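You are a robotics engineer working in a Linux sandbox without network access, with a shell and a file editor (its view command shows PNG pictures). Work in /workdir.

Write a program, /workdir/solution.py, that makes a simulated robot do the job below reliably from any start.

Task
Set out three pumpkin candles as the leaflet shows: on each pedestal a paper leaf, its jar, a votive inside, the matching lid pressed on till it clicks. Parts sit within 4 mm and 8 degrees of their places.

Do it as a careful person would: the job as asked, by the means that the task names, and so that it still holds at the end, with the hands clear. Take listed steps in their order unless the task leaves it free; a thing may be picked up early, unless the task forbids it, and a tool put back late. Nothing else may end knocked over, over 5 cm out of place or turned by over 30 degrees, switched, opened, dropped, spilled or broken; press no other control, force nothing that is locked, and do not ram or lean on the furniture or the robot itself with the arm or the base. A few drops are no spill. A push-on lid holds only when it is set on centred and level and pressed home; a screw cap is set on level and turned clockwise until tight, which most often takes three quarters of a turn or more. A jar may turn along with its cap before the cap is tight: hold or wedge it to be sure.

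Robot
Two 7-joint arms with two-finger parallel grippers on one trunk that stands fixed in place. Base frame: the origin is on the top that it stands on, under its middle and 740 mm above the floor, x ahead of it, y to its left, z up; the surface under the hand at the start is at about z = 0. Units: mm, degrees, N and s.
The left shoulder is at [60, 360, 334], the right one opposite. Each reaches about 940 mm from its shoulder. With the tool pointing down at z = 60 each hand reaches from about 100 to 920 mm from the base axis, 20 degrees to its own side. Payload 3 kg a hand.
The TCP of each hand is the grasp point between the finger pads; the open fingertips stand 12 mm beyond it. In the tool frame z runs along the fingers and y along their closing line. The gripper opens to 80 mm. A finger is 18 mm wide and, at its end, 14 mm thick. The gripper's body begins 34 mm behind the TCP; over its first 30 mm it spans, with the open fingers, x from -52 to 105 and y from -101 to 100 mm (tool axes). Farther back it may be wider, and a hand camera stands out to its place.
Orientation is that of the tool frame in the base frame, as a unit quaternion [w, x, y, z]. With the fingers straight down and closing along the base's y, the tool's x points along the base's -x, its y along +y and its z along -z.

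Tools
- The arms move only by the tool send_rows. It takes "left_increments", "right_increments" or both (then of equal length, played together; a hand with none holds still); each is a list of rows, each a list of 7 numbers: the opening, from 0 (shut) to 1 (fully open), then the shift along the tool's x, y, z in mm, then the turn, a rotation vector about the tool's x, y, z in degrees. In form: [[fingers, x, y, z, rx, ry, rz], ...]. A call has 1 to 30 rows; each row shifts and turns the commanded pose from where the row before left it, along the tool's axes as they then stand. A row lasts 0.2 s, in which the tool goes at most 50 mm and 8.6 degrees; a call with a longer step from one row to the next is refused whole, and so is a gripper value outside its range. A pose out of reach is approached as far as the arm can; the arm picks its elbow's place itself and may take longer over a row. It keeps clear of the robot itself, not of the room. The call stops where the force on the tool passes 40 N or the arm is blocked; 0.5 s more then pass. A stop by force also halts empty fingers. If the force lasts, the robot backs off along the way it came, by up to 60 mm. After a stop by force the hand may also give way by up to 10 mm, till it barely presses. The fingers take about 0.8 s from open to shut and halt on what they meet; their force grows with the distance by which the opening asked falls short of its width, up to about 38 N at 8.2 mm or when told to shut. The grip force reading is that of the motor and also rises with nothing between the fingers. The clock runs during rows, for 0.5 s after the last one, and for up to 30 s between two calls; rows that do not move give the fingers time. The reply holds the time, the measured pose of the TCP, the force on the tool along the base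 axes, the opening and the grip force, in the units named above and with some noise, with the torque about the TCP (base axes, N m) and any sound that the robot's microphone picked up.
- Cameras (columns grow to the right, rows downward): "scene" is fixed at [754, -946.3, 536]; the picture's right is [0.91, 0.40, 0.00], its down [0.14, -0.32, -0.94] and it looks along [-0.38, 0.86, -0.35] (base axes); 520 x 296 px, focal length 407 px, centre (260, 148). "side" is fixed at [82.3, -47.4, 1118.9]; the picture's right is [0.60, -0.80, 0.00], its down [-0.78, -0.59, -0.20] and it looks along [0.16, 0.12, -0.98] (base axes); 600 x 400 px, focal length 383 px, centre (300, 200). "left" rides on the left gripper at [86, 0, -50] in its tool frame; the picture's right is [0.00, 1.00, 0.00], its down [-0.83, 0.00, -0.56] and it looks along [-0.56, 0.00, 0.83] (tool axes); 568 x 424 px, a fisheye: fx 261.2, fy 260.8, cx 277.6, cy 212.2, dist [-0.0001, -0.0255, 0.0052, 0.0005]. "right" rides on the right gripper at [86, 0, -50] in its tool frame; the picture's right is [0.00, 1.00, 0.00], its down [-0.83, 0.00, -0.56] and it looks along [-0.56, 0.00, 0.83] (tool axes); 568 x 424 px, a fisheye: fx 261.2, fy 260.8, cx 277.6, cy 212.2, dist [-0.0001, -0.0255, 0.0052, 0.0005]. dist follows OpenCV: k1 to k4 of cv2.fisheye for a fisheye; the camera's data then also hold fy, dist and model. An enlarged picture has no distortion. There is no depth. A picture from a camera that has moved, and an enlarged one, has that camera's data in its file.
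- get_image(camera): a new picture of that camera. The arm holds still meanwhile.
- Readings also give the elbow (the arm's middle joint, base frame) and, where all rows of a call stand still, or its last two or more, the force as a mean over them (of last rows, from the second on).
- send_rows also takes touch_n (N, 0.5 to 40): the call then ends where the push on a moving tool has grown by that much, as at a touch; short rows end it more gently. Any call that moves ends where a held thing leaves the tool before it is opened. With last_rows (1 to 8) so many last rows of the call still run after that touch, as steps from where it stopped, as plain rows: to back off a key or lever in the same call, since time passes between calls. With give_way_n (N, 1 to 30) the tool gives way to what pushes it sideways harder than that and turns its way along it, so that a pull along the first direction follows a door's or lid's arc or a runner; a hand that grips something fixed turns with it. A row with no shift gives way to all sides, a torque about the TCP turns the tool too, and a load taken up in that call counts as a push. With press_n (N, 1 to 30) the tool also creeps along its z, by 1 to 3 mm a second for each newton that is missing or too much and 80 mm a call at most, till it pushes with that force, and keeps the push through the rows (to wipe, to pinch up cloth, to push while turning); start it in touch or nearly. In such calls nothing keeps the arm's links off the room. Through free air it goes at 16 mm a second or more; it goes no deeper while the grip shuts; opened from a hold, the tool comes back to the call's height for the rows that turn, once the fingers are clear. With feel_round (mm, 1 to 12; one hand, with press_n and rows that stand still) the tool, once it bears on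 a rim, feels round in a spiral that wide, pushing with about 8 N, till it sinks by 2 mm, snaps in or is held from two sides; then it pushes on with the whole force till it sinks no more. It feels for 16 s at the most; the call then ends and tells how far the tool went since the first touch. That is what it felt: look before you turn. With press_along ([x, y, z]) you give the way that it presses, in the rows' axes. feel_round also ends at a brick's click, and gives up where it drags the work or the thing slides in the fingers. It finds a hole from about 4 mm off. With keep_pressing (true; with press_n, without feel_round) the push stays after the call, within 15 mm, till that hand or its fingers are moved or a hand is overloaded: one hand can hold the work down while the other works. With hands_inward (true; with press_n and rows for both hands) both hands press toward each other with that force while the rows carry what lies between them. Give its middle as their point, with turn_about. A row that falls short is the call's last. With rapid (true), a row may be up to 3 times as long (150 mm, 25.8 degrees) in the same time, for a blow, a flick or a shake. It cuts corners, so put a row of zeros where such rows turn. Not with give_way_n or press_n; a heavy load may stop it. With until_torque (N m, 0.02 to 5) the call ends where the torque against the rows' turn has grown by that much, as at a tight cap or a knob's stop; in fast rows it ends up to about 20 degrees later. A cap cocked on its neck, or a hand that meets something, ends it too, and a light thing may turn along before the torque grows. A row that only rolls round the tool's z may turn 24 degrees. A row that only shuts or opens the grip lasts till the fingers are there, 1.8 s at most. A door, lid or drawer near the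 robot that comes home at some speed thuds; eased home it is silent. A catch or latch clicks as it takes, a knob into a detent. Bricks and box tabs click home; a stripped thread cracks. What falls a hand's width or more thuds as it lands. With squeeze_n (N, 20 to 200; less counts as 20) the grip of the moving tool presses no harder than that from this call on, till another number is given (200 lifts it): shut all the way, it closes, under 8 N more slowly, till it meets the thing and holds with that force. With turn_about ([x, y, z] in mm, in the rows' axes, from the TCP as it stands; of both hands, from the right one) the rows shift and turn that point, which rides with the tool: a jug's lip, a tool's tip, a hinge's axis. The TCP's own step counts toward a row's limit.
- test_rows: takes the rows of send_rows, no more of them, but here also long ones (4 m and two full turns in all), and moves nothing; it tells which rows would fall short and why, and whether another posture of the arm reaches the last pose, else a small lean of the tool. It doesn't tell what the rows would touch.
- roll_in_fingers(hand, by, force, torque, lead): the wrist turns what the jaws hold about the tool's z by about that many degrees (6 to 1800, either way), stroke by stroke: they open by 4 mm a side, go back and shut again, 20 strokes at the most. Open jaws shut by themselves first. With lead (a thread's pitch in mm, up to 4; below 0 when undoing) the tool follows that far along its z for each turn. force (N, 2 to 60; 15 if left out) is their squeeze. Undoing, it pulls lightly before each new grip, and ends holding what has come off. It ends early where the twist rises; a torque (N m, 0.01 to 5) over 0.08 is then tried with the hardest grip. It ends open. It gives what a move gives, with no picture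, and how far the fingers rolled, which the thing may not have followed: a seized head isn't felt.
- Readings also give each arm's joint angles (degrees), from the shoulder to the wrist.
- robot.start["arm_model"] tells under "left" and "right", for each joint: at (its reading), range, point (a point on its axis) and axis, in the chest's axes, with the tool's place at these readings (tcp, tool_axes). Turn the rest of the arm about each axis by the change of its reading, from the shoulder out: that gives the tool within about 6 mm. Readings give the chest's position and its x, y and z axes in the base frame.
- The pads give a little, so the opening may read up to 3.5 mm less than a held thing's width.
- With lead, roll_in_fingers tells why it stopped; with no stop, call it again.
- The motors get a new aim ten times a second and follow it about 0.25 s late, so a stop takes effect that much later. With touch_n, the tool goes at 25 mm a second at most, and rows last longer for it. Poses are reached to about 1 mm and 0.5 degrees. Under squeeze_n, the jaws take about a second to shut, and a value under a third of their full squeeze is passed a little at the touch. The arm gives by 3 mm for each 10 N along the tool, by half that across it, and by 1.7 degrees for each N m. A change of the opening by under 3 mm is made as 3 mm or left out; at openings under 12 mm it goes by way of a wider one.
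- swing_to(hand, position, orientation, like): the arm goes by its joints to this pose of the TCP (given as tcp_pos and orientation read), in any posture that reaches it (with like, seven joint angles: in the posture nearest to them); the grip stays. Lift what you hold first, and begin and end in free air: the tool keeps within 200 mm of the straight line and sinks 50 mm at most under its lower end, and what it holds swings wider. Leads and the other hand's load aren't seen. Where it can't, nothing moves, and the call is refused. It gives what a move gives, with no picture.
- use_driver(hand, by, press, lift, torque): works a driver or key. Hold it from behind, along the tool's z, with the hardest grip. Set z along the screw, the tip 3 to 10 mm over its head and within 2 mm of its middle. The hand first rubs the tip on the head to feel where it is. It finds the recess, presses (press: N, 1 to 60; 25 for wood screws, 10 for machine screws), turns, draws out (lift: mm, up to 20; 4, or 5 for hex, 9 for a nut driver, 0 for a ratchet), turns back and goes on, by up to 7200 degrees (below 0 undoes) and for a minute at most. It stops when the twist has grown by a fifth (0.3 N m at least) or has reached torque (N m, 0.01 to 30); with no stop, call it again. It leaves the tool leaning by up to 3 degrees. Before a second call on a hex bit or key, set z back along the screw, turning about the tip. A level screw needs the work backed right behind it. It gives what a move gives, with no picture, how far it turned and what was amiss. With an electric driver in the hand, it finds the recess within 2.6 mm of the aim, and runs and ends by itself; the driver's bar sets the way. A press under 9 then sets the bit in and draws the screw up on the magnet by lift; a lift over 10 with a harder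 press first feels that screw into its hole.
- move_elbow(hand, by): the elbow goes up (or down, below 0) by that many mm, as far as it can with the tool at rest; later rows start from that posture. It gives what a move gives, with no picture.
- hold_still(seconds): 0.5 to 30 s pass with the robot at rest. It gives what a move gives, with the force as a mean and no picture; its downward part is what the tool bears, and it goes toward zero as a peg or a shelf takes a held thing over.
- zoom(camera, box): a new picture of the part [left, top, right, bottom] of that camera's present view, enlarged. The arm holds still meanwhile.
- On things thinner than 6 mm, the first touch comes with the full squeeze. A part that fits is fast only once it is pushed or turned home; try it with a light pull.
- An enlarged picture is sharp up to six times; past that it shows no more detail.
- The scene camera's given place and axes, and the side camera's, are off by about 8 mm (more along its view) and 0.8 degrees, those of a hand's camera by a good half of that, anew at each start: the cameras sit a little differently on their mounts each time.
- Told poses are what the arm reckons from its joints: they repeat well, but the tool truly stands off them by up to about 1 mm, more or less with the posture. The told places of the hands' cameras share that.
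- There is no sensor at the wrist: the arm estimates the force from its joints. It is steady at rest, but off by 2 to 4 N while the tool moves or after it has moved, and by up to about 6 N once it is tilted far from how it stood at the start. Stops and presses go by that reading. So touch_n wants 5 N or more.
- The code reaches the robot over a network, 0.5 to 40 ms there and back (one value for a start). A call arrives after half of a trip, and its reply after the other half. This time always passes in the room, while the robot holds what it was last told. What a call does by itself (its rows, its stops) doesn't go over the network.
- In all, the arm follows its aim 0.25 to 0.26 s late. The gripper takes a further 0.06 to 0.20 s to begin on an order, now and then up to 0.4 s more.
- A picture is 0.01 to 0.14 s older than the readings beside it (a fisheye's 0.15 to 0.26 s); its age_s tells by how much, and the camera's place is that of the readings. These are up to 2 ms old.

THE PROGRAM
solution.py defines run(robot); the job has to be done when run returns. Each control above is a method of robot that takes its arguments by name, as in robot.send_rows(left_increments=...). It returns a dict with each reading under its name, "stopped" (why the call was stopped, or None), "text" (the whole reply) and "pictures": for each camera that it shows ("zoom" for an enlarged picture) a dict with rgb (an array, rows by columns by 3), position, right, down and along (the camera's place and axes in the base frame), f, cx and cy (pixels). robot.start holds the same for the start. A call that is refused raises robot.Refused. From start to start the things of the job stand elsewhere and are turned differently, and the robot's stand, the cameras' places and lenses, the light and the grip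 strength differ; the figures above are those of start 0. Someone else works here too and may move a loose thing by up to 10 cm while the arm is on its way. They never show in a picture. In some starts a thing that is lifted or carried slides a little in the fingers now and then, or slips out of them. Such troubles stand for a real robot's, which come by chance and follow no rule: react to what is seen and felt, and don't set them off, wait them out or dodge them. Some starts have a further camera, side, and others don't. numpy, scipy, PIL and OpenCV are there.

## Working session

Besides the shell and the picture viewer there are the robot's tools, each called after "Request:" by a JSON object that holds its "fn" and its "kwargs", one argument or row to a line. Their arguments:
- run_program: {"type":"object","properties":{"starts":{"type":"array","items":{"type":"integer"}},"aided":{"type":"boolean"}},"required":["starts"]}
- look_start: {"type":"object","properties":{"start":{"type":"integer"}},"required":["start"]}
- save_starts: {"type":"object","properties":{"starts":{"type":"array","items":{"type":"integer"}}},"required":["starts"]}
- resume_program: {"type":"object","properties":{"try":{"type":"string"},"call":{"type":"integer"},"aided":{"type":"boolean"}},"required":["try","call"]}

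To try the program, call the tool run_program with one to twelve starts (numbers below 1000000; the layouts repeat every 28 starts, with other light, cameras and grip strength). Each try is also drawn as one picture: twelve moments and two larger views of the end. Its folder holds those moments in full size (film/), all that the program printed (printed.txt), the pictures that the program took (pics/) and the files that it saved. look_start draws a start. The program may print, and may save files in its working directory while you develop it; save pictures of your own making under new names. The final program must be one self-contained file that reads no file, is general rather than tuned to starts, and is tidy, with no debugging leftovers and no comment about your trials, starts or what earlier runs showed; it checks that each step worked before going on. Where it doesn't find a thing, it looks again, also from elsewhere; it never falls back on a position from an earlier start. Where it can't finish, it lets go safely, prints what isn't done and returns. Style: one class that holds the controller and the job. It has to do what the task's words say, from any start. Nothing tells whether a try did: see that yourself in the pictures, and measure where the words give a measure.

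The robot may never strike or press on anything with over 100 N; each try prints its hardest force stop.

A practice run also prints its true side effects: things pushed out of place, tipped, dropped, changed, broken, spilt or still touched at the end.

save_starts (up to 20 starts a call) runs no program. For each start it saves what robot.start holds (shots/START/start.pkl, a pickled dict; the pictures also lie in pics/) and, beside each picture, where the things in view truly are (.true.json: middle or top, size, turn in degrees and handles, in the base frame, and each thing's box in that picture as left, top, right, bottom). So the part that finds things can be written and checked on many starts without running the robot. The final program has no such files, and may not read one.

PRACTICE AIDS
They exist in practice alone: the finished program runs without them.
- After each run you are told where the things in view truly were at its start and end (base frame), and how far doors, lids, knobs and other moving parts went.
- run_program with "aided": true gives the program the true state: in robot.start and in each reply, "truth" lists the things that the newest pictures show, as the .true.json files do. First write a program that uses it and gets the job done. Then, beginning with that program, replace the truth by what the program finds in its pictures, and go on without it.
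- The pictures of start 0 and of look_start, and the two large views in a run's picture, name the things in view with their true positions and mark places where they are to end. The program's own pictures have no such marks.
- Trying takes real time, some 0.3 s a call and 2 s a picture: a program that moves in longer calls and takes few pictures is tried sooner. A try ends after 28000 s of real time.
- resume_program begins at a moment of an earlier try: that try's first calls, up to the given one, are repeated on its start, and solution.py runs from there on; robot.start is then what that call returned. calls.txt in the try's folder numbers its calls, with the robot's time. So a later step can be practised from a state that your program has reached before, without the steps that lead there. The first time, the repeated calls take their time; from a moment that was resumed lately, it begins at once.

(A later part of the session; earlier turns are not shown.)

```bash
cd /workdir; sed -n 250,580p src/e_job.py
```

```text
                continue
            if thing.kind is VOTIVE and other.kind is JAR and size(other.pose[:3, 3] - pose[:3, 3]) < 15:
                view.open *= filled(view, [polygon(view, ring(20, 47.4), other.pose)])
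            else:
                self.hide_thing(view, other, other.pose)
        return view

    def find_at(self, arm, part, pose, slack, level=False):
        """The pose of a part that is expected near this one, or None if it is not there."""
        middle = shift(*middle_of(part.kind, pose))
        guesses = middle @ spin(Z, np.array([0, -12, 12])) @ inv(middle) @ pose
        found = recognise(self.view_of(arm, part, pose, slack), part.kind, part.colour, guesses, slack, level)
        if found.quality < part.kind.proof or found.shown < 0.2:
            return None
        return nearest(found.pose @ part.kind.turns, pose)

    def refind(self, arm, part, slack, level=False):
        """Measures a part anew where it is thought to be."""
        expected, part.pose = part.pose, self.find_at(arm, part, part.pose, slack, level)
        if part.pose is None:
            self.lose(part, expected)
            raise RuntimeError(f'the {self.describe(part)} is not where it was')

    def see_riser(self, arm):
        """The riser's pose as it looks from here."""
        view = self.view_of(arm, self.riser, self.riser.pose, 100)
        found = fit([view], [colour_map(view, 'pale')], RISER, self.riser.pose, (4, 4, 0, 0, 0, 1.5), (6, 4, 3, 2, 1.5))
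        if found.quality < 0.3 or size(step_between(self.riser.pose, found.pose)) > 4.5:
            self.riser.doubts += 1
            raise RuntimeError('the riser is not where it was')
        self.riser.doubts = 0
        return found.pose

    def scan(self, arm, slope):
        """Looks for all missing parts from where the arm stands."""
        wide = self.view(arm)
        for thing in self.things():
            self.hide_thing(wide, thing, thing.pose)
        near = size(TOP[..., :2] - wide.pose[:2, 3]) < slope * wide.pose[2, 3]
        self.unseen *= 1 - 0.8 * near * sample(wide, wide.open, TOP)
        for colour in COLOURS:
            alike = [part for part in self.parts if part.colour == colour]
            unlike = {id(part.kind): part for part in alike}.values()
            for spot in blobs(wide, colour, near & (self.on_table(TOP) > 35))[:10]:
                missing = [part for part in alike if part.pose is None and not part.done]
                if not missing or sample(wide, wide.open, spot[None, None]) < 0.5:
                    continue
                close = self.view(arm, spot, 100)
                found = max((recognise(close, one.kind, colour, shift(*spot[:2]) @ one.rests, 26) for one in unlike),
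                            key=lambda result: result.evidence)
                part = next((part for part in missing if part.kind is found.kind), None)
                if (part and found.quality > max(part.kind.proof, 0.45) and found.shown > 0.5
                        and colour_of(close, part.kind, found.pose) == colour):
                    part.pose = found.pose
                    self.hide_thing(wide, part, part.pose)

    def go_and_see(self, arms, target, poses, extra=0):
        """Takes one of the arms to the easiest of these tool poses from which its camera has a
        free view of the target, and returns that arm."""
        choices = []
        for arm in arms:
            sight = np.linspace((poses @ arm.eye)[:, :3, 3], target, 12)[:-3]
            blocked = np.any([distance(solid, sight) < 5 for solid in self.solids(arm)], (0, 1))
            cost, begin = assess(arm, poses[:, None], self.width(arm), self.solids(arm) + placed([TABLE], shift(z=70)))
            cost += extra + 6 * blocked + size(begin - self.joints(arm)) / 150 + (arm is not self.active)
            choices.append((cost.min(), begin[cost.argmin()], arm))
        cost, posture, arm = min(choices, key=lambda choice: choice[0])
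        if np.isinf(cost):
            raise RuntimeError('no place to look from')
        self.travel(arm, posture)
        return arm

    def find_large(self, thing, views, poses):
        """Finds the riser or the leaflet, among these poses, in views over the table."""
        kind, hues = thing.kind, [colour_map(view, 'pale') for view in views]
        guesses = locate(views, kind, thing.colour, poses) @ spin(Z, np.array([0, 180] if kind is RISER else [0]))
        found = max((fit(views, hues, kind, guess, (20, 20, 0, 0, 0, 8), (24, 18, 14, 10, 8, 6)) for guess in guesses),
                    key=lambda result: result.evidence)
        if found.quality < 0.15:
            raise RuntimeError(f'the {kind.name} was not found')
        thing.pose = found.pose

    def find_fixtures(self, posture):
        """Finds the wall, the leaflet and the riser from above, with both cameras."""
        views = []
        for arm in self.arms:
            self.travel(arm, posture)
            views.append(self.view(arm))
        self.wall = table_edge(views[0]) + 10
        x, y, yaw = lattice(range(440, 800, 14), range(-500, 600, 14), range(-130, -45, 5)).T
        self.find_large(self.leaflet, views, shift(x, y) @ spin(Z, yaw))
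        for view in views:
            self.hide_thing(view, self.leaflet, self.leaflet.pose)
        x, y, yaw = lattice(range(100, 660, 16), range(-520, 620, 16), range(0, 180, 6)).T
        self.find_large(self.riser, views, shift(x, y) @ spin(Z, yaw))

    def calibrate(self, arm):
        """Measures the riser, and how the camera sits on the hand, from three unlike sides.  The
        finger pads in the same pictures tie the camera to the tool."""
        views, stood = [], []
        targets = apply(self.riser.pose, lattice((-50, 0, 50), [0], [40]))
        for away in (320, 210, 210):
            poses = np.vstack([lookouts(target, away, (-5, 15, 30)) for target in targets])
            apart = [size(step_between(poses, earlier)[:, 3:]) for earlier in stood] or [0]
            self.go_and_see([arm], targets[1], poses, -np.minimum(np.min(apart, 0), 130) / 30)
            stood.append(self.tool(arm))
            views.append(self.view_of(arm, self.riser, self.riser.pose, 300))
        hues = [colour_map(view, 'pale') for view in views]
        found = max((fit(views, hues, RISER, guess, (10, 10, 0.3, 0, 0, 3), (16, 12, 9, 6, 4, 3, 2, 2, 1.5),
                         mount_spread=(4, 4, 5, 0.5, 0.5, 0.5))
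                     for guess in self.riser.pose @ spin(Z, np.array([0, 180]))), key=lambda result: result.evidence)
        if found.quality < 0.35:
            raise RuntimeError('the riser was not seen clearly')
        anchors = []
        for view, hue, tool in zip(views, hues, stood):
            view.pose = view.told @ found.mount
            anchors.append((Record(**{**vars(view), 'open': np.ones_like(hue)}), hue, pads(self.width(arm)), tool))
        found = fit(views, hues, RISER, found.pose, (3, 3, 0.3, 0, 0, 1), (3, 2, 2, 1.5, 1.5),
                    mount_spread=(2, 2, 2, 0.3, 0.3, 0.3), anchors=anchors)
        self.riser.pose, arm.mount = found.pose, found.mount

    def survey(self, posture):
        """Finds what can be seen from above, with the arms in this posture."""
        for arm in self.arms:
            tool = self.tool(arm)
            self.glide(arm, [shift(z=max(420 - tool[2, 3], 0)) @ tool], 40)
        self.find_fixtures(posture)
        for arm in self.arms[::-1]:
            self.calibrate(arm)
            self.travel(arm, posture)
            self.scan(arm, 0.9)

    def follow_riser(self):
        """Finds the riser anew; what stands on it has gone with it."""
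        before, self.riser.doubts = self.riser.pose, 0
        self.find_fixtures(SURVEYING)
        for part in self.parts:
            if part.pose is not None and part.pose[2, 3] > 30:
                part.pose = nearest(self.riser.pose @ spin(Z, np.array([0, 180])), before) @ inv(before) @ part.pose
        for arm in self.arms:
            self.calibrate(arm)

    def lose(self, part, pose):
        """Notes that a part is no longer where it was."""
        part.pose, part.mounted, part.done = None, False, False
        self.unseen = np.maximum(self.unseen, 0.15 + np.exp(-(size(TOP[..., :2] - pose[:2, 3]) / 150) ** 2))

    def seek(self, parts, looks):
        """Looks for missing parts, each time at the place where they most likely have gone unseen."""
        for _ in range(looks):
            if all(part.pose is not None for part in parts):
                return
            solids = self.structure() + [s for thing in self.things() for s in placed(thing.kind.solids, thing.pose)]
            free = np.min([distance(solid, TOP + [0, 0, 10]) for solid in solids], 0) > 20
            hope = blurred(self.unseen * free * (self.on_table(TOP) > 60), 12)
            target = TOP.reshape(-1, 3)[hope.argmax()] + [0, 0, 20]
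            self.unseen *= 1 - 0.5 * (size(TOP - target) < 100)
            poses = np.vstack([lookouts(target, away, (5, 20, 34)) for away in (330, 450)])
            self.scan(self.go_and_see(self.arms, target, poses), 1.1)

    # ---- planning

    def release_poses(self, part, targets, grips):
        """Where the tool lets go of a part.  The fingers do not fit into a jar: they take a votive
        down until they are just above the rim."""
        tools = targets @ grips
        if part.kind is VOTIVE and targets[..., 2, 3].min() > 20:
            tips = apply(grips, [(-9, 0, 12), (9, 0, 12)])[..., 2].min(-1)
            tools = shift(z=np.maximum(44 - tips, 0)) @ tools
        return tools

    def reach(self, arm, part, contacts, grips=None):
        """The cost of gripping a part at each of these tool poses, and the posture to begin from.
        With the grips given, the part goes along on the way up or down."""
        ways = approach(contacts)
        load = None if grips is None else carried(ways @ inv(grips)[..., None, :, :], part.kind.balls)
        cost, begin = assess(arm, ways, part.hold.opening, self.solids(arm, without=part), load, part.daring)
        for other, contact, penalty in part.shunned:
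            if other is arm:
                apart = size(step_between(contacts, contact))
                cost += np.where(apart < 8, penalty, 6.0 * (apart < 25))
        return cost, begin

    def dead_end(self, part, where='it'):
        """No grip is left: the hand may from now on be asked nearer to the robot, which has the
        last word on keeping clear of itself."""
        part.daring = min(part.daring + 9, 45)
        raise RuntimeError(f'no grip reaches {where}')

    def spots(self, part, rest):
        """Poses at open spots of the table for a part that lies as rest does, and their costs."""
        points = lattice(range(160, 680, 40), range(-540, 640, 40), [20]) + [*self.random.uniform(-20, 20, 2), 0]
        solids = self.solids(self.active, without=part)[1:]
        room = np.min([distance(solid, points) for solid in solids], 0) - part.kind.reach
        cost = np.maximum(1 - room / 110, 0) * 3 + np.maximum(25 - room, 0) / 2
        cost[(room < 5) | (self.on_table(points) < 120)] = np.inf
        for place in self.raised:
            cost += 4 * np.maximum(1 - size(points - place) / 300, 0)
        cost += size(points[:, :2] - [400, 0]) / 250 + self.random.uniform(0, 0.5, len(points))
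        best = [k for k in np.argsort(cost)[:16] if np.isfinite(cost[k])]
        if not best:
            raise RuntimeError('no free spot on the table')
        middle = middle_of(part.kind, rest)
        turned = all_round(shift(*-middle[:2]) @ rest, 30)
        return (shift(*points[best, :2].T)[:, None] @ turned).reshape(-1, 4, 4), np.repeat(cost[best], len(turned))

    def boxed_in(self, part, before):
        """Whether hardly a grip will reach a part once the parts before it are in their places."""
        poses = [other.pose for other in before]
        for other in before:
            other.pose = self.goals(other)[0]
        grips = part.hold.grips
        costs = [self.reach(arm, part, part.pose @ grips, grips)[0] for arm in self.arms]
        for other, pose in zip(before, poses):
            other.pose = pose
        return np.isfinite(costs).sum() < 3

    def choices(self, part, grips):
        """Each arm with each of a set of grips, and what it costs to take and to leave a part so."""
        period = 360 / len(self.goals(part))
        alike = (grips.stance[:, None] == grips.stance) & ((grips.yaw[:, None] - grips.yaw) % period == 0)
        contacts, releases = part.pose @ grips.grips, self.release_poses(part, self.aims(part)[0], grips.grips)
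        steep = np.where(np.abs(contacts[:, 2, 1]) > 0.35, np.inf, 3 * (1 + contacts[:, 2, 2]))
        for arm in self.arms:
            takes, begin = self.reach(arm, part, contacts, grips.grips)
            leaves = np.where(alike, self.reach(arm, part, releases, grips.grips)[0], np.inf).min(1)
            for grip, posture, take, leave in zip(grips.grips, begin, takes + steep + grips.cost, leaves + grips.cost):
                yield Record(arm=arm, grip=grip, posture=posture, take=take, leave=leave, spots=None)

    def plan(self, part, aside=False):
        """Chooses the arm and the grip for a part.  If no good grip serves both where it lies and at
        its place, it is first set down at a spot from which one does.  None if no grip reaches it."""
        choices = []
        for grips in part.hold.sets:
            choices += self.choices(part, grips)
            takers = sorted((c for c in choices if np.isfinite(c.take)), key=lambda c: c.take)
            leavers = sorted((c for c in choices if np.isfinite(c.leave)), key=lambda c: c.leave)
            if takers and leavers and max(takers[0].take, leavers[0].leave) < 12:
                break
        if not leavers:
            self.dead_end(part, 'its place')
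        if not takers:
            return None
        direct = min(takers, key=lambda c: c.take + c.leave + 0.3 * (c.arm is not self.active))
        good = direct.take + direct.leave < takers[0].take + leavers[0].leave + (20 if part.staged else 7)
        if good and not aside:
            return direct
        spots, cost = self.spots(part, np.eye(4))
        onward = np.min([c.leave + self.reach(c.arm, part, spots @ c.grip, c.grip)[0] for c in leavers[:30:6]], 0)
        for choice in takers[:12]:
            if np.isfinite(self.reach(choice.arm, part, spots @ choice.grip, choice.grip)[0] + onward).any():
                choice.spots = spots, cost + onward
                return choice
        if np.isfinite(direct.leave) and not aside:
            return direct
        takers[0].spots = self.spots(part, part.pose)
        return takers[0]

    def plan_righting(self, part):
        """Chooses the arm and the grip for a toppled lid.  It is turned as far as the table lets the
        hand, and set on its edge; if there is no room for such a grip, it is first moved into the open."""
        grips, edges, choices = part.hold.grips, self.spots(part, ON_EDGE), []
        for arm in self.arms:
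            takes, begin = self.reach(arm, part, part.pose @ grips, grips)
            for k in np.flatnonzero(np.isfinite(takes)):
                leave = self.reach(arm, part, edges[0] @ grips[k], grips[k])[0].min()
                choices.append(Record(arm=arm, grip=grips[k], posture=begin[k], cost=takes[k] + min(leave, 25),
                                      spots=edges if np.isfinite(leave) else None))
        choice = min(choices, key=lambda c: c.cost, default=None)
        if choice and not choice.spots:
            choice.spots = self.spots(part, part.pose)
        return choice

    def way_out(self, part):
        """A short slide after which a grip reaches a leaf.  It shuns the way up the leaf's slope,
        where the leaf rest would be pushed along."""
        steps = np.vstack([ring(length, 0, count=12) for length in (30, 45, 60)])
        poses, coarse = shift(*steps.T) @ part.pose, part.hold.sets[0]
        takes = [min((self.reach(arm, part, pose @ coarse.grips, coarse.grips)[0] + coarse.cost).min()
                     for arm in self.arms) for pose in poses]
        room = gaps(carried(poses, part.kind.balls), self.solids(self.active, without=part)[1:]).min(1)
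        cost = np.minimum(takes, 60) + size(steps) / 5 + np.maximum(-steps @ part.pose[:3, 2], 0) - np.minimum(room, 5)
        return shift(*steps[np.argmin(cost + self.random.uniform(0, part.tries, len(steps)))])

    # ---- handling

    def passable(self, arm, part, contact):
        """Whether the way down to a pose of contact is clear of the things and of the robot itself."""
        way = approach(contact)
        if gaps(carried(way, hand_balls(part.hold.opening)), self.solids(arm, without=part)).min() < -2.5:
            return False
        return 'every row is in reach' in self.call('test_rows', **self.rows(arm, [way[2], contact], 20))['text']

    def approved(self, arm, part, contact):
        """Whether the robot itself knows a posture for a pose of contact, asked before the arm sets off."""
        tool = self.tool(arm)
        row = [part.hold.opening / 80, *(step_between(tool, contact).reshape(2, 3) @ tool[:3, :3]).ravel()]
        reply = self.call('test_rows', **{f'{arm.name}_increments': [[float(value) for value in row]]})
        return 'no clear posture' not in reply['text']

    def descend(self, arm, part, *contacts):
        """Brings the tool to just above the first of these poses of contact to which the way is
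        clear.  Returns that pose and the way back up."""
        for contact in contacts:
            if not self.passable(arm, part, contact):
                continue
            way, above = approach(contact), shift(z=7) @ contact
            met = self.glide(arm, [way[2]], touch_n=12) or self.glide(arm, [above], touch_n=8)
            if not met and self.off(arm, above) < 5:
                return contact, [way[2], way[0]]
            self.glide(arm, [way[1], way[0]])
            if met:
                part.shunned.append((arm, contact, 12))
                self.raised.append(contact[:3, 3])
                raise RuntimeError('the hand met something on its way down')
        part.shunned.append((arm, contacts[0], np.inf))
        raise RuntimeError('the way down is not clear')

    def go_over(self, arm, part, contact, posture):
        """Travels to the posture above a pose of contact, which stays shunned unless the arm gets there."""
        part.shunned.append((arm, contact, 12))
        self.travel(arm, posture)
        part.shunned.pop()

    def hover(self, arm, part, grip, posture):
        """Takes the open hand over a part and finds the part again from there."""
        self.park(self.other(arm))
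        self.set_fingers(arm, part.hold.opening)
        expected = part.pose
        self.go_over(arm, part, expected @ grip, posture)
        self.refind(arm, part, 14, part.mounted)
```

```bash
cd /workdir; sed -n 580,900p src/e_job.py
```

```text
        self.refind(arm, part, 14, part.mounted)
        if size(step_between(expected, part.pose)) > 20:
            raise RuntimeError('it lies otherwise than it seemed')

    def drag(self, part):
        """Slides a leaf whose stalk no grip reaches into the open, under the fingertips."""
        slide, contacts, choices = self.way_out(part), shift(z=4) @ part.pose @ FINGERTIPS, []
        for arm in self.arms:
            cost, begin = self.reach(arm, part, contacts, FINGERTIPS)
            cost += self.reach(arm, part, slide @ contacts, FINGERTIPS)[0]
            cost += gaps(carried(FINGERTIPS, hand_balls(part.hold.opening)), part.kind.solids[-1:])[:, 0] < 5
            choices += [Record(cost=cost[k], posture=begin[k], touch=FINGERTIPS[k], contact=contacts[k], arm=arm)
                        for k in np.flatnonzero(np.isfinite(cost))]
        if not choices:
            self.dead_end(part)
        choices.sort(key=lambda c: c.cost)
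        self.park(self.active)
        choice = next((c for c in choices[:12] if self.approved(c.arm, part, c.contact)), choices[0])
        arm, touch = choice.arm, choice.touch
        self.hover(arm, part, touch, choice.posture)
        self.descend(arm, part, shift(z=4) @ part.pose @ touch)
        self.glide(arm, [shift(z=-12) @ part.pose @ touch], 3, touch_n=6)
        self.glide(arm, [slide @ self.tool(arm)], 5, press_n=7, press_along=self.downward(arm))
        self.glide(arm, approach(self.tool(arm))[2::-2])
        part.pose = shift(*slide[:3, 3] / 2) @ part.pose
        self.refind(arm, part, 35)

    def grasp(self, arm, part, grip, posture):
        """Closes the fingers on a part, a little off their middle if there is no other room, and
        returns the way up."""
        hold = part.hold
        self.hover(arm, part, grip, posture)
        contact = part.pose @ grip
        sideways = unit(np.cross(contact[:3, Y], [0, 0, 1]))
        contact, way_up = self.descend(arm, part, *(shift(*sideways * mm) @ contact for mm in (0, 4, -4)))
        self.glide(arm, [contact], 4, touch_n=8)
        self.set_fingers(arm, 0, squeeze_n=hold.squeeze)
        if abs(self.width(arm) - hold.width) > 2 + 0.12 * hold.width:
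            part.shunned.append((arm, contact, 6))
            self.set_fingers(arm, hold.opening)
            self.glide(arm, way_up)
            raise RuntimeError('the fingers did not close on it')
        short = inv(contact) @ self.tool(arm)
        short[1, 3] = 0    # the closing fingers have centred the part
        arm.load, arm.grip = part, inv(part.pose) @ contact @ short
        return way_up

    def let_go(self, arm, pose, way_up):
        part, arm.load = arm.load, None
        part.pose = pose
        self.set_fingers(arm, part.hold.opening)
        self.glide(arm, way_up)

    def pick(self, arm, part, grip, posture):
        way_up = self.grasp(arm, part, grip, posture)
        part.pose, part.mounted, part.done = None, False, False
        self.glide(arm, way_up)

    def nudge(self, part):
        """Corrects a part that sits nearly right by a short move, in which the arm's own errors
        cancel.  A closed jar may be moved by its lid; a leaf that carries a jar is slid."""
        riders = [other for other in self.stack(part)[part.level:] if other.mounted]
        step = step_between(part.pose, nearest(self.aims(part), part.pose)) * [1, 1, 0, 0, 0, 1]
        correction, choices = nudged(part.pose, step) @ inv(part.pose), []
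        for fine, arm, handle in product((0, 1), self.arms, riders if part.level else [part]):
            if fine and min(choice[0] for choice in choices) < 12:
                break
            grips = handle.hold.sets[fine]
            cost, begin = self.reach(arm, handle, handle.pose @ grips.grips)
            cost += self.reach(arm, handle, correction @ handle.pose @ grips.grips)[0] + grips.cost
            choices.append((cost.min(), begin[cost.argmin()], grips.grips[cost.argmin()], arm, handle))
        cost, posture, grip, arm, handle = min(choices, key=lambda choice: choice[0])
        if np.isinf(cost):
            self.dead_end(part)
        way_up = self.grasp(arm, handle, grip, posture)
        for rider in riders:
            rider.pose = correction @ rider.pose
        contact, lift = handle.pose @ arm.grip, shift(z=2 if part.level or len(riders) == 1 else 0)
        self.glide(arm, [lift @ self.tool(arm), lift @ contact, contact], 2, touch_n=10)
        self.let_go(arm, handle.pose, [correction @ pose for pose in way_up])
        self.judge(part)

    def measure_grip(self, arm):
        """Measures how the load sits in the fingers, in which it may have slid.  Tells whether
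        nothing is amiss with it, as far as the hand does not hide it."""
        kind, grip = arm.load.kind, arm.grip
        view = self.snapshot(arm, middle_of(kind, self.tool(arm) @ inv(grip)), kind.reach * 1.15 + 8)
        tool, hue = self.tool(arm), colour_map(view, arm.load.colour)

        def refine(pose):
            return fit([view], [hue], kind, pose, (2, 1, 2) + (arm.load.hold.play,) * 3, (3, 2, 1.5, 1, 1), tool)

        found = refine(tool @ inv(grip))
        hidden = found.shown < 0.25
        fits = [found] + [refine(shift(z=-drop) @ tool @ spin(Y, angle) @ inv(grip))
                          for drop, angle in lattice((0, -3, 3, 6), (0, -8, 8))[1:] if not hidden]
        if kind.name == 'leaf':
            hanging = locate([view], kind, arm.load.colour, tool @ sagged(grip))
            if sample(view, hue * view.open, apply(hanging, kind.inside)[None]).mean() > 0.3:
                fits.append(fit([view], [hue], kind, hanging, (5, 2, 5, 12, 12, 12), kind.reaches, tool))
        slid = max(fits, key=lambda result: result.evidence)
        if slid.shown > 0.25 and slid.quality > (0.7 if hidden else found.quality + 0.15):
            found = slid
        elif hidden:
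            return True
        if found.quality > 0.5:
            arm.grip = inv(found.pose) @ tool
        return found.quality > 0.35

    def measure_support(self, arm, part):
        """Looks at what the part is to be set on or into, and returns where to aim from here.
        The load hides much of the riser, so that this look at it counts only half."""
        if part.level >= 2:
            self.refind(arm, self.stack(part)[1], 8)
            return self.aims(part)
        seat = shift(part.pedestal.x)
        return shift(*step_between(self.riser.pose @ seat, self.see_riser(arm) @ seat)[:2] / 2) @ self.aims(part)

    def downward(self, arm):
        return (-self.tool(arm)[2, :3]).tolist()

    def press(self, arm):
        """Presses a lid straight down until it clicks.  If it does not while it is held, it is left
        to settle level, and pressed with the fingertips on its dome."""
        arm.aim = None
        for opening, force in ((0, 18), (19, 18), (19, 26)):
            if not self.clicked and opening != arm.opening:
                self.set_fingers(arm, opening)
            if not self.clicked:
                still = {f'{arm.name}_increments': [[opening / 80] + [0] * 6] * 8}
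                self.call('send_rows', **still, press_n=force, press_along=self.downward(arm))

    def place(self, arm, spots=None):
        """Sets the load in its place, or down at the best of these spots with their costs."""
        part = arm.load
        targets, extra = spots or (self.aims(part), 0)
        releases = self.release_poses(part, targets, arm.grip)
        cost, begin = self.reach(arm, part, releases, arm.grip)
        best = np.argmin(cost + extra + size(begin - self.joints(arm)) / 300)
        if np.isinf(cost[best]):
            raise RuntimeError('it cannot be set down from this grip')
        self.go_over(arm, part, releases[best], begin[best])
        target, planned = targets[best], arm.grip
        if not self.measure_grip(arm) and spots is None:
            raise RuntimeError('it is not held as it should be')
        if size(step_between(planned, arm.grip)) > 18:
            raise RuntimeError('it has slid in the fingers')
        if spots is None:
            target = self.measure_support(arm, part)[best]
        self.clicked = False
        contact, way_up = self.descend(arm, part, self.release_poses(part, target, arm.grip))
        last = 1 if part.level == 0 else 0 if part.kind is VOTIVE and spots is None else -4
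        self.glide(arm, [shift(z=last) @ contact], 2, touch_n=6)
        if part.kind is LID and spots is None:
            self.press(arm)
        self.let_go(arm, target, way_up)
        if spots is None:
            self.check(part)
        elif part.hold is ACROSS_THE_DOME:
            self.lose(part, target)
        else:
            part.staged = True
            self.refind(arm, part, 10)

    def put_down(self, arm, spots):
        """Sets the load down where it is meant to go or, failing that, somewhere on the table: level
        if the grip allows, else on its edge."""
        part = arm.load
        for attempt, lean in enumerate((0, 0, 0, 0, 0, 18, 18, 36, 36)):
            try:
                return self.place(arm, spots if attempt < 3 else self.spots(part, grounded(part.kind, spin(Y, lean))))
            except self.SETBACKS as setback:
                if not arm.load:
                    raise
                print(f'{self.describe(part)}: {setback}')
        tool = self.tool(arm)
        self.glide(arm, [shift(z=-tool[2, 3]) @ tool], touch_n=6)
        self.let_go(arm, None, [tool])
        self.lose(part, tool)

    def inspect(self, parts):
        """Measures parts of one pedestal from straight above, against the riser.  What is not made
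        out is looked for again from other sides."""
        middle = middle_of(parts[0].kind, parts[0].pose)
        poses, extra = lookouts(middle, 240, (27, 34, 41)), 0
        for slack in (10, 25, 45):
            arm = self.go_and_see(self.arms, middle, poses, extra)
            extra += 20 * (size(step_between(poses, self.tool(arm))[:, 3:]) < 70)
            correction = self.riser.pose @ inv(self.see_riser(arm))
            for part in parts:
                pose = self.find_at(arm, part, part.pose, slack, level=True)
                if pose is not None:
                    part.pose, parts = correction @ pose, [other for other in parts if other is not part]
            if not parts:
                return
        self.lose(parts[0], parts[0].pose)
        raise RuntimeError(f'the {self.describe(parts[0])} is not on its pedestal')

    def judge(self, part):
        """Measures the leaf and the jar on a pedestal where this part has been moved.  A closed jar
        is where its lid is."""
        leaf, jar, _, lid = self.stack(part)
        self.inspect([other for other in (lid if lid.mounted else jar, leaf) if other.mounted])
        if lid.mounted:
            jar.pose[:2, 3] = lid.pose[:2, 3]
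        for other in (leaf, jar):
            if other.mounted:
                off, turned = self.miss(other)
                limits = self.LIMITS[min(other.misses // 2 + other.done, 2)]
                other.done = off < limits[0] and turned < limits[1]
                if not other.done:
                    other.misses += 1
                    print(f'{self.describe(other)}: it sits {off:.1f} mm and {turned:.0f} degrees off')

    def check(self, part):
        """Checks a part that has just been set in its place.  A votive that is seen in its jar goes
        with the jar from then on."""
        votive = self.stack(part)[2]
        if part is votive:
            self.inspect([part])
            part.done, part.pose = True, None
            return
        if part.kind is LID and not self.clicked:
            self.inspect([part])
            raise RuntimeError('it did not click')
        part.mounted, part.done = True, part.kind is LID
        self.judge(part)
        if part.kind is JAR and votive.done:
            votive.pose = self.goals(votive)[0]
            self.check(votive)

    # ---- the job

    def describe(self, part):
        colour = {'pale': 'white'}.get(part.colour, part.colour)
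        if part.kind is VOTIVE:
            return 'votive for the ' + self.describe(self.stack(part)[1])
        return f'{colour} {part.kind.name}'

    def next_part(self):
        """All leaves come first, then the jars, the votives and the lids."""
        due = [part for part in self.parts if not part.done and part.tries < self.TRIES
               and all(below.done for below in self.stack(part)[:part.level])]
        return min(due, key=lambda part: (part.level, part.tries // 3), default=None)

    def advance(self, part, aside=False):
        """Takes a part one move nearer to its place, or only aside to an open spot."""
        if part.kind is LID:    # if it is missing from now on, it may have toppled
            part.rests = np.vstack([LID.rests, all_round(TOPPLED, 10)])
        self.seek([part], 4)
        if part.pose is None:
            raise RuntimeError('it was not found')
        jar = self.stack(part)[1]
        if part.mounted and (max(self.miss(part)) < 15 or self.stack(part)[3].mounted):
            return self.nudge(part)
        if part.level == 0 and jar.mounted:
            part, aside = jar, True
        toppled = part.kind is LID and tilt(part.pose) > 90
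        part.hold = ACROSS_THE_DOME if toppled else part.kind.hold
        choice = self.plan_righting(part) if toppled else self.plan(part, aside)
        if choice:
            self.pick(choice.arm, part, choice.grip, choice.posture)
            self.put_down(choice.arm, choice.spots)
        elif part.level == 0:
            self.drag(part)
        else:
            self.make_room(part, aside)
            self.dead_end(part)

    def make_room(self, part, aside):
        """Moves a loose neighbour away from a part that no grip reaches, and looks at that anew."""
        near = [other for other in self.parts if other is not part and other.pose is not None and not other.mounted
                and size(other.pose[:3, 3] - part.pose[:3, 3]) < 130]
        if near and not aside:
            self.advance(near[part.tries % len(near)], True)
        self.lose(part, part.pose)
        self.seek([part], 4)

    def attempt(self, name, step, *arguments):
        try:
            step(*arguments)
        except self.SETBACKS as setback:
            print(f'{name}: {setback}')
            return False
        return True

    def prepare(self):
        """Finds all parts, and sets aside those that would be out of reach when their turn comes."""
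        self.attempt('survey', self.seek, self.parts, 10)
        self.raised = [leaf.pose[:3, 3] for leaf in self.parts[:3] if leaf.pose is not None]
        for number, part in enumerate(self.parts):
            for _ in range(4):
                if part.level and part.pose is not None and self.boxed_in(part, self.parts[:number]):
                    self.attempt(self.describe(part), self.advance, part, True)

    def work(self):
        """Goes on until each part is done or has had its tries."""
        while part := self.next_part():
            if self.riser.doubts > 1:
                self.attempt('riser', self.follow_riser)
            part.tries += 1
            self.attempt(self.describe(part), self.advance, part)
            if self.active.load:
                self.attempt(self.describe(part), self.put_down, self.active, None)

    def run(self):
        postures_above = SURVEYING + np.outer([0, -20, 20, -35], np.eye(7)[0])
        if any(self.attempt('survey', self.survey, posture) for posture in postures_above):
            self.prepare()
            self.work()
            for lid in self.parts[-3:]:
                if lid.mounted:
                    self.attempt('last look', self.judge, lid)
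            self.work()
            self.attempt('parking', self.park, self.active)
        undone = [self.describe(part) for part in self.parts if not part.done]
        print('Not done: ' + ', '.join(undone) if undone else 'All three candles are set out.')


def run(robot):
    CandleSetter(robot).run()
```

```bash
cd /workdir; for f in mk.py mkdev.py dev_tail.py s_drop.py rp.py ed.py t_flip.py t_mouth.py; do echo "=== $f"; cat $f; done
```

```text
=== mk.py
import sys
src=''.join(open(f'/workdir/src/{n}.py').read() for n in('a_head','b_vision','c_things','d_arm','e_job'))
if sys.argv[1:]!=['final']:src+=open('/workdir/dev_tail.py').read()
open('/workdir/solution.py','w').write(src);compile(src,'solution.py','exec')
=== mkdev.py
"""solution.py = src + dev logging + a custom scenario (file defines scenario(c, tap))"""
import sys
src=''.join(open(f'/workdir/src/{n}.py').read() for n in('a_head','b_vision','c_things','d_arm','e_job'))
tail=open('/workdir/dev_tail.py').read().replace('CandleSetter(tap).run()','scenario(CandleSetter(tap), tap)')
src+=tail+'\nARGS='+repr(sys.argv[2:])+'\n'+open(sys.argv[1]).read()
open('/workdir/solution.py','w').write(src);compile(src,'solution.py','exec')
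=== dev_tail.py


import pickle, time, traceback, copy
class Tap:
    def __init__(s, robot):
        s.robot, s.start, s.Refused = robot, robot.start, robot.Refused; s.log = []; s.keep('start', {}, robot.start)
    def keep(s, name, k, r):
        s.log.append((name, k, {**r, 'pictures': {c: {a: b for a, b in p.items() if a != 'rgb'} for c, p in r.get('pictures', {}).items()}} if isinstance(r, dict) else str(r)))
    def __getattr__(s, name):
        def call(**k):
            try: r = getattr(s.robot, name)(**k)
            except s.Refused as e: s.keep(name, k, e); raise
            s.keep(name, k, r); return r
        return call
EVENTS = []
def snap(c):
    T = [c.riser, c.leaflet] + c.parts
    ix = lambda t: next((i for i, o in enumerate(T) if o is t), None)
    return copy.deepcopy(dict(n=len(c.robot.log), cpu=time.process_time(), wall=c.wall, active=c.active.name,
        things=[{k: v for k, v in vars(t).items() if k not in ('kind', 'pedestal', 'shunned', 'hold', 'rests')} for t in T],
        arms=[{**{k: v for k, v in vars(a).items() if k not in ('lens', 'load')}, 'load': ix(a.load)} for a in c.arms]))
def traced(name):
    f = getattr(CandleSetter, name)
    def g(c, *a, **k):
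        T = [c.riser, c.leaflet] + c.parts
        def enc(x):
            for i, o in enumerate(T):
                if o is x: return ('T', i)
            for i, o in enumerate(c.arms):
                if o is x: return ('A', i)
            return copy.deepcopy(x) if isinstance(x, (np.ndarray, int, float, str)) else None
        e = dict(name=name, args=[enc(x) for x in a], kw={n: enc(x) for n, x in k.items()}, before=snap(c)); EVENTS.append(e)
        try: r = f(c, *a, **k); e['result'] = enc(r); return r
        except RuntimeError as x: e['error'] = str(x); raise
        finally: e['after'] = snap(c)
    setattr(CandleSetter, name, g)
for _n in ('find_at', 'measure_grip', 'measure_support', 'calibrate', 'scan', 'find_fixtures', 'advance', 'pick', 'place', 'descend', 'press', 'plan', 'plan_righting', 'see_riser', 'seek', 'drag', 'judge', 'inspect', 'nudge', 'check'):
    if hasattr(CandleSetter, _n): traced(_n)
def run(robot):
    tap = Tap(robot)
    try:
        CandleSetter(tap).run()
        if 'truth' in robot.start:
            for cam in ('scene', 'left', 'right'): tap.get_image(camera=cam)
    except Exception: print(traceback.format_exc()[-900:])
    finally: pickle.dump((tap.log, EVENTS), open('log.pkl', 'wb'))
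=== s_drop.py
def true_of(c, tap, part, near):
    r = tap.get_image(camera=c.active.name); w = {'pale': 'white'}.get(part.colour, part.colour)
    T = [t for t in r['truth'] if (t['name'].startswith(w) and t['name'].endswith(part.kind.name)) or (part.kind is VOTIVE and 'votive' in t['name'])]
    return min(T, key=lambda t: size(np.array(t['centre']) - near), default=None)
def topple(c, tap, part, rng, turn):
    c.seek([part], 4); G = part.kind.hold.sets[0]
    pts = np.vstack(sum(part.kind.layers, []))
    S, _ = c.spots(part, np.eye(4)); S = S[rng.choice(len(S), 900)]
    P = S @ spin(Y, rng.uniform(*turn, 900)) @ spin(Z, rng.uniform(0, 360, 900)) @ shift(z=-20)
    P = shift(z=1 - apply(P, pts)[..., 2].min(-1)) @ P
    ch = []
    for arm in c.arms:
        ks = np.flatnonzero((G.stance == 7) | (G.stance == 9))
        t, b = c.reach(arm, part, part.pose @ G.grips[ks], G.grips[ks])
        for j in np.argsort(t + 0.3 * G.cost[ks] - 3 * (G.stance[ks] > 5))[:8]:
            if np.isfinite(t[j]):
                g = G.grips[ks[j]]; l = c.reach(arm, part, P @ g, g)[0].min(); ch.append((t[j] + l + rng.uniform(0, 2), arm, g, b[j]))
    cost, arm, g, b = min(ch, key=lambda x: x[0])
    if np.isinf(cost): raise RuntimeError('cannot topple')
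    c.pick(arm, part, g, b)
    cost, begin = c.reach(arm, part, P @ arm.grip, arm.grip); k = cost.argmin()
    c.go_over(arm, part, P[k] @ arm.grip, begin[k])
    contact, up = c.descend(arm, part, P[k] @ arm.grip)
    c.glide(arm, [contact], 2, touch_n=6)
    arm.load = None; c.set_fingers(arm, 80); c.call('hold_still', seconds=1); c.glide(arm, up)
    mid = P[k][:3, 3] * [1, 1, 0] + [0, 0, 15]
    c.go_and_see(c.arms, mid, lookouts(mid, 300, (20,))); t = true_of(c, tap, part, mid)
    print('laid', c.describe(part), round(tilt(P[k])), t and (t['centre'], t['tilt']))
    c.lose(part, shift(*mid))
def scenario(c, tap):
    rng = np.random.default_rng(int(abs(tap.start['left_tcp_pos'][0]) * 10))
    c.survey(SURVEYING); c.seek(c.parts, 10)
    c.raised = [leaf.pose[:3, 3] for leaf in c.parts[:3] if leaf.pose is not None]
    level = int(ARGS[0])
    for part in c.parts[3 * level:3 * level + 3]:
        if not c.attempt('topple', topple, c, tap, part, rng, (84, 91)):
            if c.active.load: c.attempt('down', c.put_down, c.active, None)
            continue
        for n in range(6):
            if not c.attempt('seek', c.seek, [part], 4) or part.pose is None: print('not found'); break
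            t = true_of(c, tap, part, part.pose[:3, 3])
            print(' seen', middle_of(part.kind, part.pose).round(), round(tilt(part.pose)), t and (t['centre'], t['tilt']))
            if tilt(part.pose) < 20: break
            c.attempt('right', c.advance, part, True)
            if c.active.load: c.attempt('down', c.put_down, c.active, None)
=== rp.py
"""replay helpers"""
from lib import *
import os
class Run:
    def __init__(s,name):
        s.dir=name if os.path.isdir(str(name)) else glob.glob(f'runs/{name}*')[0]
        d=pickle.load(open(s.dir+'/log.pkl','rb'));s.log,s.events=d if isinstance(d,tuple) else (d,[])
        files=sorted((f for f in glob.glob(s.dir+'/pics/*.png') if not os.path.basename(f).startswith('000')),key=lambda f:int(os.path.basename(f).split('_')[0]))
        s.file=dict(zip([i for i,(n,k,r) in enumerate(s.log) if n in('zoom','get_image') and isinstance(r,dict)],files))
    def reply(s,i):
        n,k,r=s.log[i]
        if isinstance(r,str):return r
        return {**r,'pictures':{c:{**p,'rgb':cv2.imread(s.file[i] if i else f'{s.dir}/pics/000_{c}.png')[:,:,::-1]} for c,p in r['pictures'].items()}}
    def truth(s,i,thing,near=None):
        """true record of a thing, from the newest picture up to call i"""
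        for j in range(min(i,len(s.log))-1,-1,-1):
            r=s.log[j][2]
            if isinstance(r,dict) and r.get('pictures') and 'truth' in r:
                c=[t for t in r['truth'] if kind_of(t['name'])[0] is thing.kind and kind_of(t['name'])[1]==thing.colour]
                if c:return min(c,key=lambda t:0 if near is None else size(np.array(t['centre'])-near[:3,3]))
                if near is not None and thing.kind is not RISER:return None
    def setter(s,snap,cls=None):
        c=(cls or CandleSetter)(Player(s,snap['n']));T=[c.riser,c.leaflet]+c.parts;c.T=T
        for t,d in zip(T,snap['things']):vars(t).update(pickle.loads(pickle.dumps(d)))
        for a,d in zip(c.arms,snap['arms']):vars(a).update({**d,'load':None if d['load'] is None else T[d['load']]})
        c.wall=snap['wall'];c.active=c.arms[snap['active']=='right']
        for n,k,r in s.log[:snap['n']]:
            if n in('send_rows','swing_to','hold_still') and isinstance(r,dict):c.state,c.at_rest=r,n=='hold_still'
        return c
    def args(s,c,e):return [(c.T if x[0]=='T' else c.arms)[x[1]] if isinstance(x,tuple) else x for x in e['args']]
class Refused(Exception):pass
class Player:
    Refused=Refused
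    def __init__(s,run,n=1):s.run,s.n,s.start=run,n,run.reply(0)
    def __getattr__(s,name):
        def call(**k):
            ok=(name,) if name not in('zoom','get_image') else('zoom','get_image')
            while s.run.log[s.n][0] not in ok:s.n+=1
            r=s.run.reply(s.n);s.n+=1
            if isinstance(r,str):raise Refused(r)
            if len(ok)>1:s.last=p=next(iter(r['pictures'].values()));r['pictures']={c:p for c in('zoom','left','right')}
            return r
        return call
MID={'leaf':14,'jar':24,'votive':19,'lid':25,'riser':37.5,'leaflet':133}
def err(thing,pose,t):
    if pose is None:return 'None'
    if t is None:return 'no truth'
    k=thing.kind;x={id(MAPLE):.6,id(OAK):-.8,id(BIRCH):1}.get(id(k),0)
    d=apply(pose,[(x,0,MID[k.name])])[0]-t['centre'];per=360/len(getattr(k,'turns',[0]))
    y=0 if k is VOTIVE else (heading(pose)-t['yaw']+per/2)%per-per/2
    return f"{d[0]:5.1f}{d[1]:5.1f}{d[2]:5.1f} y{y:5.1f} t{tilt(pose):3.0f}/{t['tilt']:.0f}"
def nm(t):return t.colour[:3]+t.kind.name[:3]
def report(R,only=None,lo=0,hi=9999):
    for e in sorted(R.events,key=lambda e:(e['after']['n'],-e['before']['n'])):
        n=e['name']
        if not lo<=e['after']['n']<=hi:continue
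        if 'error' in e and n in('advance','place') and not(n=='advance' and any(o.get('error')==e['error'] and o['name']=='place' and o['after']['n']==e['after']['n'] for o in R.events)):print('     !!',e['error'][:60])
        if n=='plan' and 'error' not in e:print('--')
        if only and n not in only:continue
        if n in('advance','plan','pick','place','descend','seek','press','drag','judge','measure_support','inspect','nudge','check'):
            if 'error' in e and n=='advance':pass
            continue
        c=R.setter(e['after']);a=R.args(c,e);i=e['after']['n'];h=f"{i:4d} {n[:9]:9s} {a[0].name[0] if a and hasattr(a[0],'name') else ' '}"
        if n=='find_at':print(h,nm(a[1]),err(a[1],e.get('result'),R.truth(i,a[1],a[2])))
        elif n=='measure_grip':
            p=a[0].load;P=c.tool(a[0])@inv(a[0].grip);t=R.truth(i,p,P);g=e['before']['arms'][a[0].name=='right']['grip']
            print(h,nm(p),err(p,P,t),'| blind',err(p,c.tool(a[0])@inv(g),t),e.get('error',''))
        elif n in('calibrate','find_fixtures') or n=='measure_support' and a[1].level<2:
            print(h,'riser ',err(c.riser,c.riser.pose,R.truth(i,c.riser)),step_between(np.eye(4),a[0].mount).round(2) if n=='calibrate' else '',e.get('error',''))
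        elif n=='see_riser':print(h,'riser ',err(c.riser,e.get('result'),R.truth(i,c.riser)))
        elif n=='scan':
            for t,b in zip(c.T,e['before']['things']):
                if b['pose'] is None and t.pose is not None:print(h,nm(t),err(t,t.pose,R.truth(i,t)) if t.kind is not VOTIVE else t.pose[:3,3])
def moves(R,a,b):
    for i in range(a,b):
        n,k,r=R.log[i]
        if isinstance(r,str):print(i,n,'REFUSED',r);continue
        if n not in('send_rows','swing_to','test_rows'):continue
        if n=='test_rows':print(i,r['text'][:150]);continue
        h=k.get('hand') or ('left' if 'left_increments' in k else 'right')
        print(i,n[:5],h[0],len(k.get(h+'_increments',[])),{a:b for a,b in k.items() if a in('touch_n','press_n','feel_round','squeeze_n')},np.array(r[h+'_tcp_pos']),'F',np.array(r[h+'_contact_force']),'w',r[h+'_gripper_width'],r['stopped'] or '',r.get('heard') or '')
if __name__=='__main__':report(Run(sys.argv[1]),sys.argv[4:],*map(int,sys.argv[2:4]))
=== ed.py
class Ed:
    def __init__(s,n):s.p=f'/workdir/src/{n}.py';s.s=open(s.p).read()
    def __enter__(s):return s
    def __exit__(s,t,*a):
        if t is None:open(s.p,'w').write(s.s)
    def __call__(s,a,b):
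        assert s.s.count(a)>=1,a
        s.s=s.s.replace(a,b,1)
    def span(s,a,b,new):
        i=s.s.index(a);j=s.s.index(b,i);s.s=s.s[:i]+new+s.s[j:]
=== t_flip.py
"""upright against end-for-end, on logged looks"""
from rp import *
import lib
orig=lib.recognise
FL={'jar':shift(z=48.6)@spin(Y,180),'votive':shift(z=30)@spin(Y,180)}
out=[]
for d in sorted(sum((glob.glob(f'runs/{a}*') for a in sys.argv[2:]),[])):
    R=Run(d)
    for e in R.events:
        if e['name'] not in('scan','find_at') or 'error' in e or e['after']['n']>620:continue
        c=R.setter(e['before']);a=R.args(c,e)
        if e['name']=='find_at' and a[1].kind.name not in FL:continue
        rows=[]
        def rec(view,kind,colour,g,s,level=False):
            f=orig(view,kind,colour,g,s,level)
            if kind.name in FL:
                hue=colour_map(view,colour)
                def refine(p):return fit([view],[hue],kind,p,STANDING if abs(p[2,2])>.99 else LOOSE,kind.reaches)
                G=f.pose@FL[kind.name]@spin(Z,np.array([0,18] if kind is JAR else [0]))
                o=max(map(refine,G),key=lambda r:r.evidence)
                rows.append(dict(run=d[5:],n=c.robot.n,how=e['name'],kind=kind.name,colour=colour,pose=f.pose,q=f.quality,ev=f.evidence,shown=f.shown,q2=o.quality,ev2=o.evidence,pose2=o.pose))
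            return f
        lib.recognise=rec
        try:getattr(c,e['name'])(*a,**e['kw'])
        except Exception as x:print('  err',repr(x));continue
        if e['name']=='scan':rows=[r for r in rows if any(p.pose is r['pose'] for p in c.parts)]
        out+=rows
pickle.dump(out,open(sys.argv[1],'wb'))
=== t_mouth.py
from rp import *
D=sum((pickle.load(open(f,'rb')) for f in('v/f1.pkl','v/f2.pkl')),[]);runs={}
bad=lambda r:r['run']=='040_start1417' and r['colour']=='orange' and r['n']>64
for r in D:
    if r['run'] not in runs:runs={r['run']:Run(r['run'])}
    R=runs[r['run']];pic=next(iter(R.reply(r['n']-1)['pictures'].values()));k=R.log[r['n']-1][1]
    e=next(e for e in R.events if e['name']==r['how'] and e['before']['n']<r['n']<=e['after']['n']);arm=e['after']['arms'][k['camera']=='right']
    v=make_view(pic,arm['mount'],arm['table']);P=r['pose']
    r['facing']=unit(v.pose[:3,3]-apply(P,[(0,0,47)])[0])@P[:3,2];r['dist']=size(v.pose[:3,3]-P[:3,3])
    if r['kind']=='jar':
        a,b=(sample(v,v.pixels,apply(P,ring(x,47.4))[None])[0] for x in(18,23))
        r['s']=np.median((b-a)[:,2]);r['u']=np.median(size((b-a)*CONTRAST))
    else:
        ray=unit(apply(P,[(0,0,34)])[0]-v.pose[:3,3]);side=unit(np.cross(ray,P[:3,2]))
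        w=apply(P,lattice([0],[0],np.linspace(31,37,5)));prof=sample(v,v.pixels,w[:,None]+np.linspace(-4,4,33)[:,None]*side)[...,2].mean(0)
        r['s']=np.median(prof)-prof[8:-8].min();r['u']=r['s']
pickle.dump(D,open('v/f3.pkl','wb'))
np.set_printoptions(precision=2)
for kind in('jar','votive'):
  for col in('orange','blue','pale'):
    for how in('scan','find_at'):
        S=[r for r in D if r['kind']==kind and r['colour']==col and r['how']==how and not bad(r) and r['q']>.4]
        if S:print(kind,col,how,len(S),np.sort([r['s'] for r in S])[:7],np.median([r['s'] for r in S]).round(2),'abs',np.sort([r['u'] for r in S])[:7])
print([(round(tilt(r['pose'])),round(float(r['facing']),1),round(float(r['s']),2),round(float(r['u']),2)) for r in D if bad(r)])
```

```bash
cd /workdir; ls runs; ls runs/040* | head -40; ls runs/040*/*1417* 2>/dev/null | head
```

```text
003_start7
004_start0
005_start0
006_start0
007_start20
008_start25
009_start10
009_start19
009_start4
010_start28
010_start31
010_start34
010_start35
010_start37
010_start39
010_start40
010_start43
010_start45
010_start48
010_start51
010_start54
011_start0
012_start0
013_start60
013_start66
013_start75
013_start79
014_start103
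014_start106
014_start108
014_start85
014_start88
014_start89
014_start93
014_start99
015_start108
015_start32
015_start43
015_start47
015_start50
015_start52
016_start50
017_start116
017_start122
017_start131
017_start135
017_start32
017_start47
018_start116
019_start116
020_start47
021_start106
022_start47
023_start47
024_start0
025_start141
025_start150
025_start159
025_start162
025_start163
025_start167
026_start168
026_start170
026_start171
026_start174
026_start175
026_start176
026_start178
026_start179
026_start180
026_start191
027_start181
027_start182
027_start184
027_start185
027_start186
027_start188
027_start189
027_start193
027_start194
027_start200
028_start188
029_start201
029_start205
029_start206
029_start211
029_start213
029_start215
029_start216
029_start221
029_start224
029_start228
030_start234
030_start244
030_start246
030_start247
030_start248
030_start251
031_start234
032_start262
032_start274
032_start279
032_start290
032_start318
033_start1008
033_start1037
033_start1066
033_start1095
033_start1124
033_start1153
033_start1182
033_start1211
033_start1240
033_start1269
034_start1240
034_start1269
035_start1269
036_start1302
036_start1307
036_start1316
037_start1302
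037_start1307
037_start1316
038_start1302
038_start1316
039_start1302
039_start1307
039_start1316
039_start1320
040_start1410
040_start1411
040_start1412
040_start1413
040_start1414
040_start1415
040_start1416
040_start1417
040_start1418
runs/040_start1410:
calls.txt
film
film.png
log.pkl
pics
printed.txt
solution.py

runs/040_start1411:
calls.txt
film
film.png
log.pkl
pics
printed.txt
solution.py

runs/040_start1412:
calls.txt
film
film.png
log.pkl
pics
printed.txt
solution.py

runs/040_start1413:
calls.txt
film
film.png
log.pkl
pics
printed.txt
solution.py

runs/040_start1414:
calls.txt
film
film.png
```

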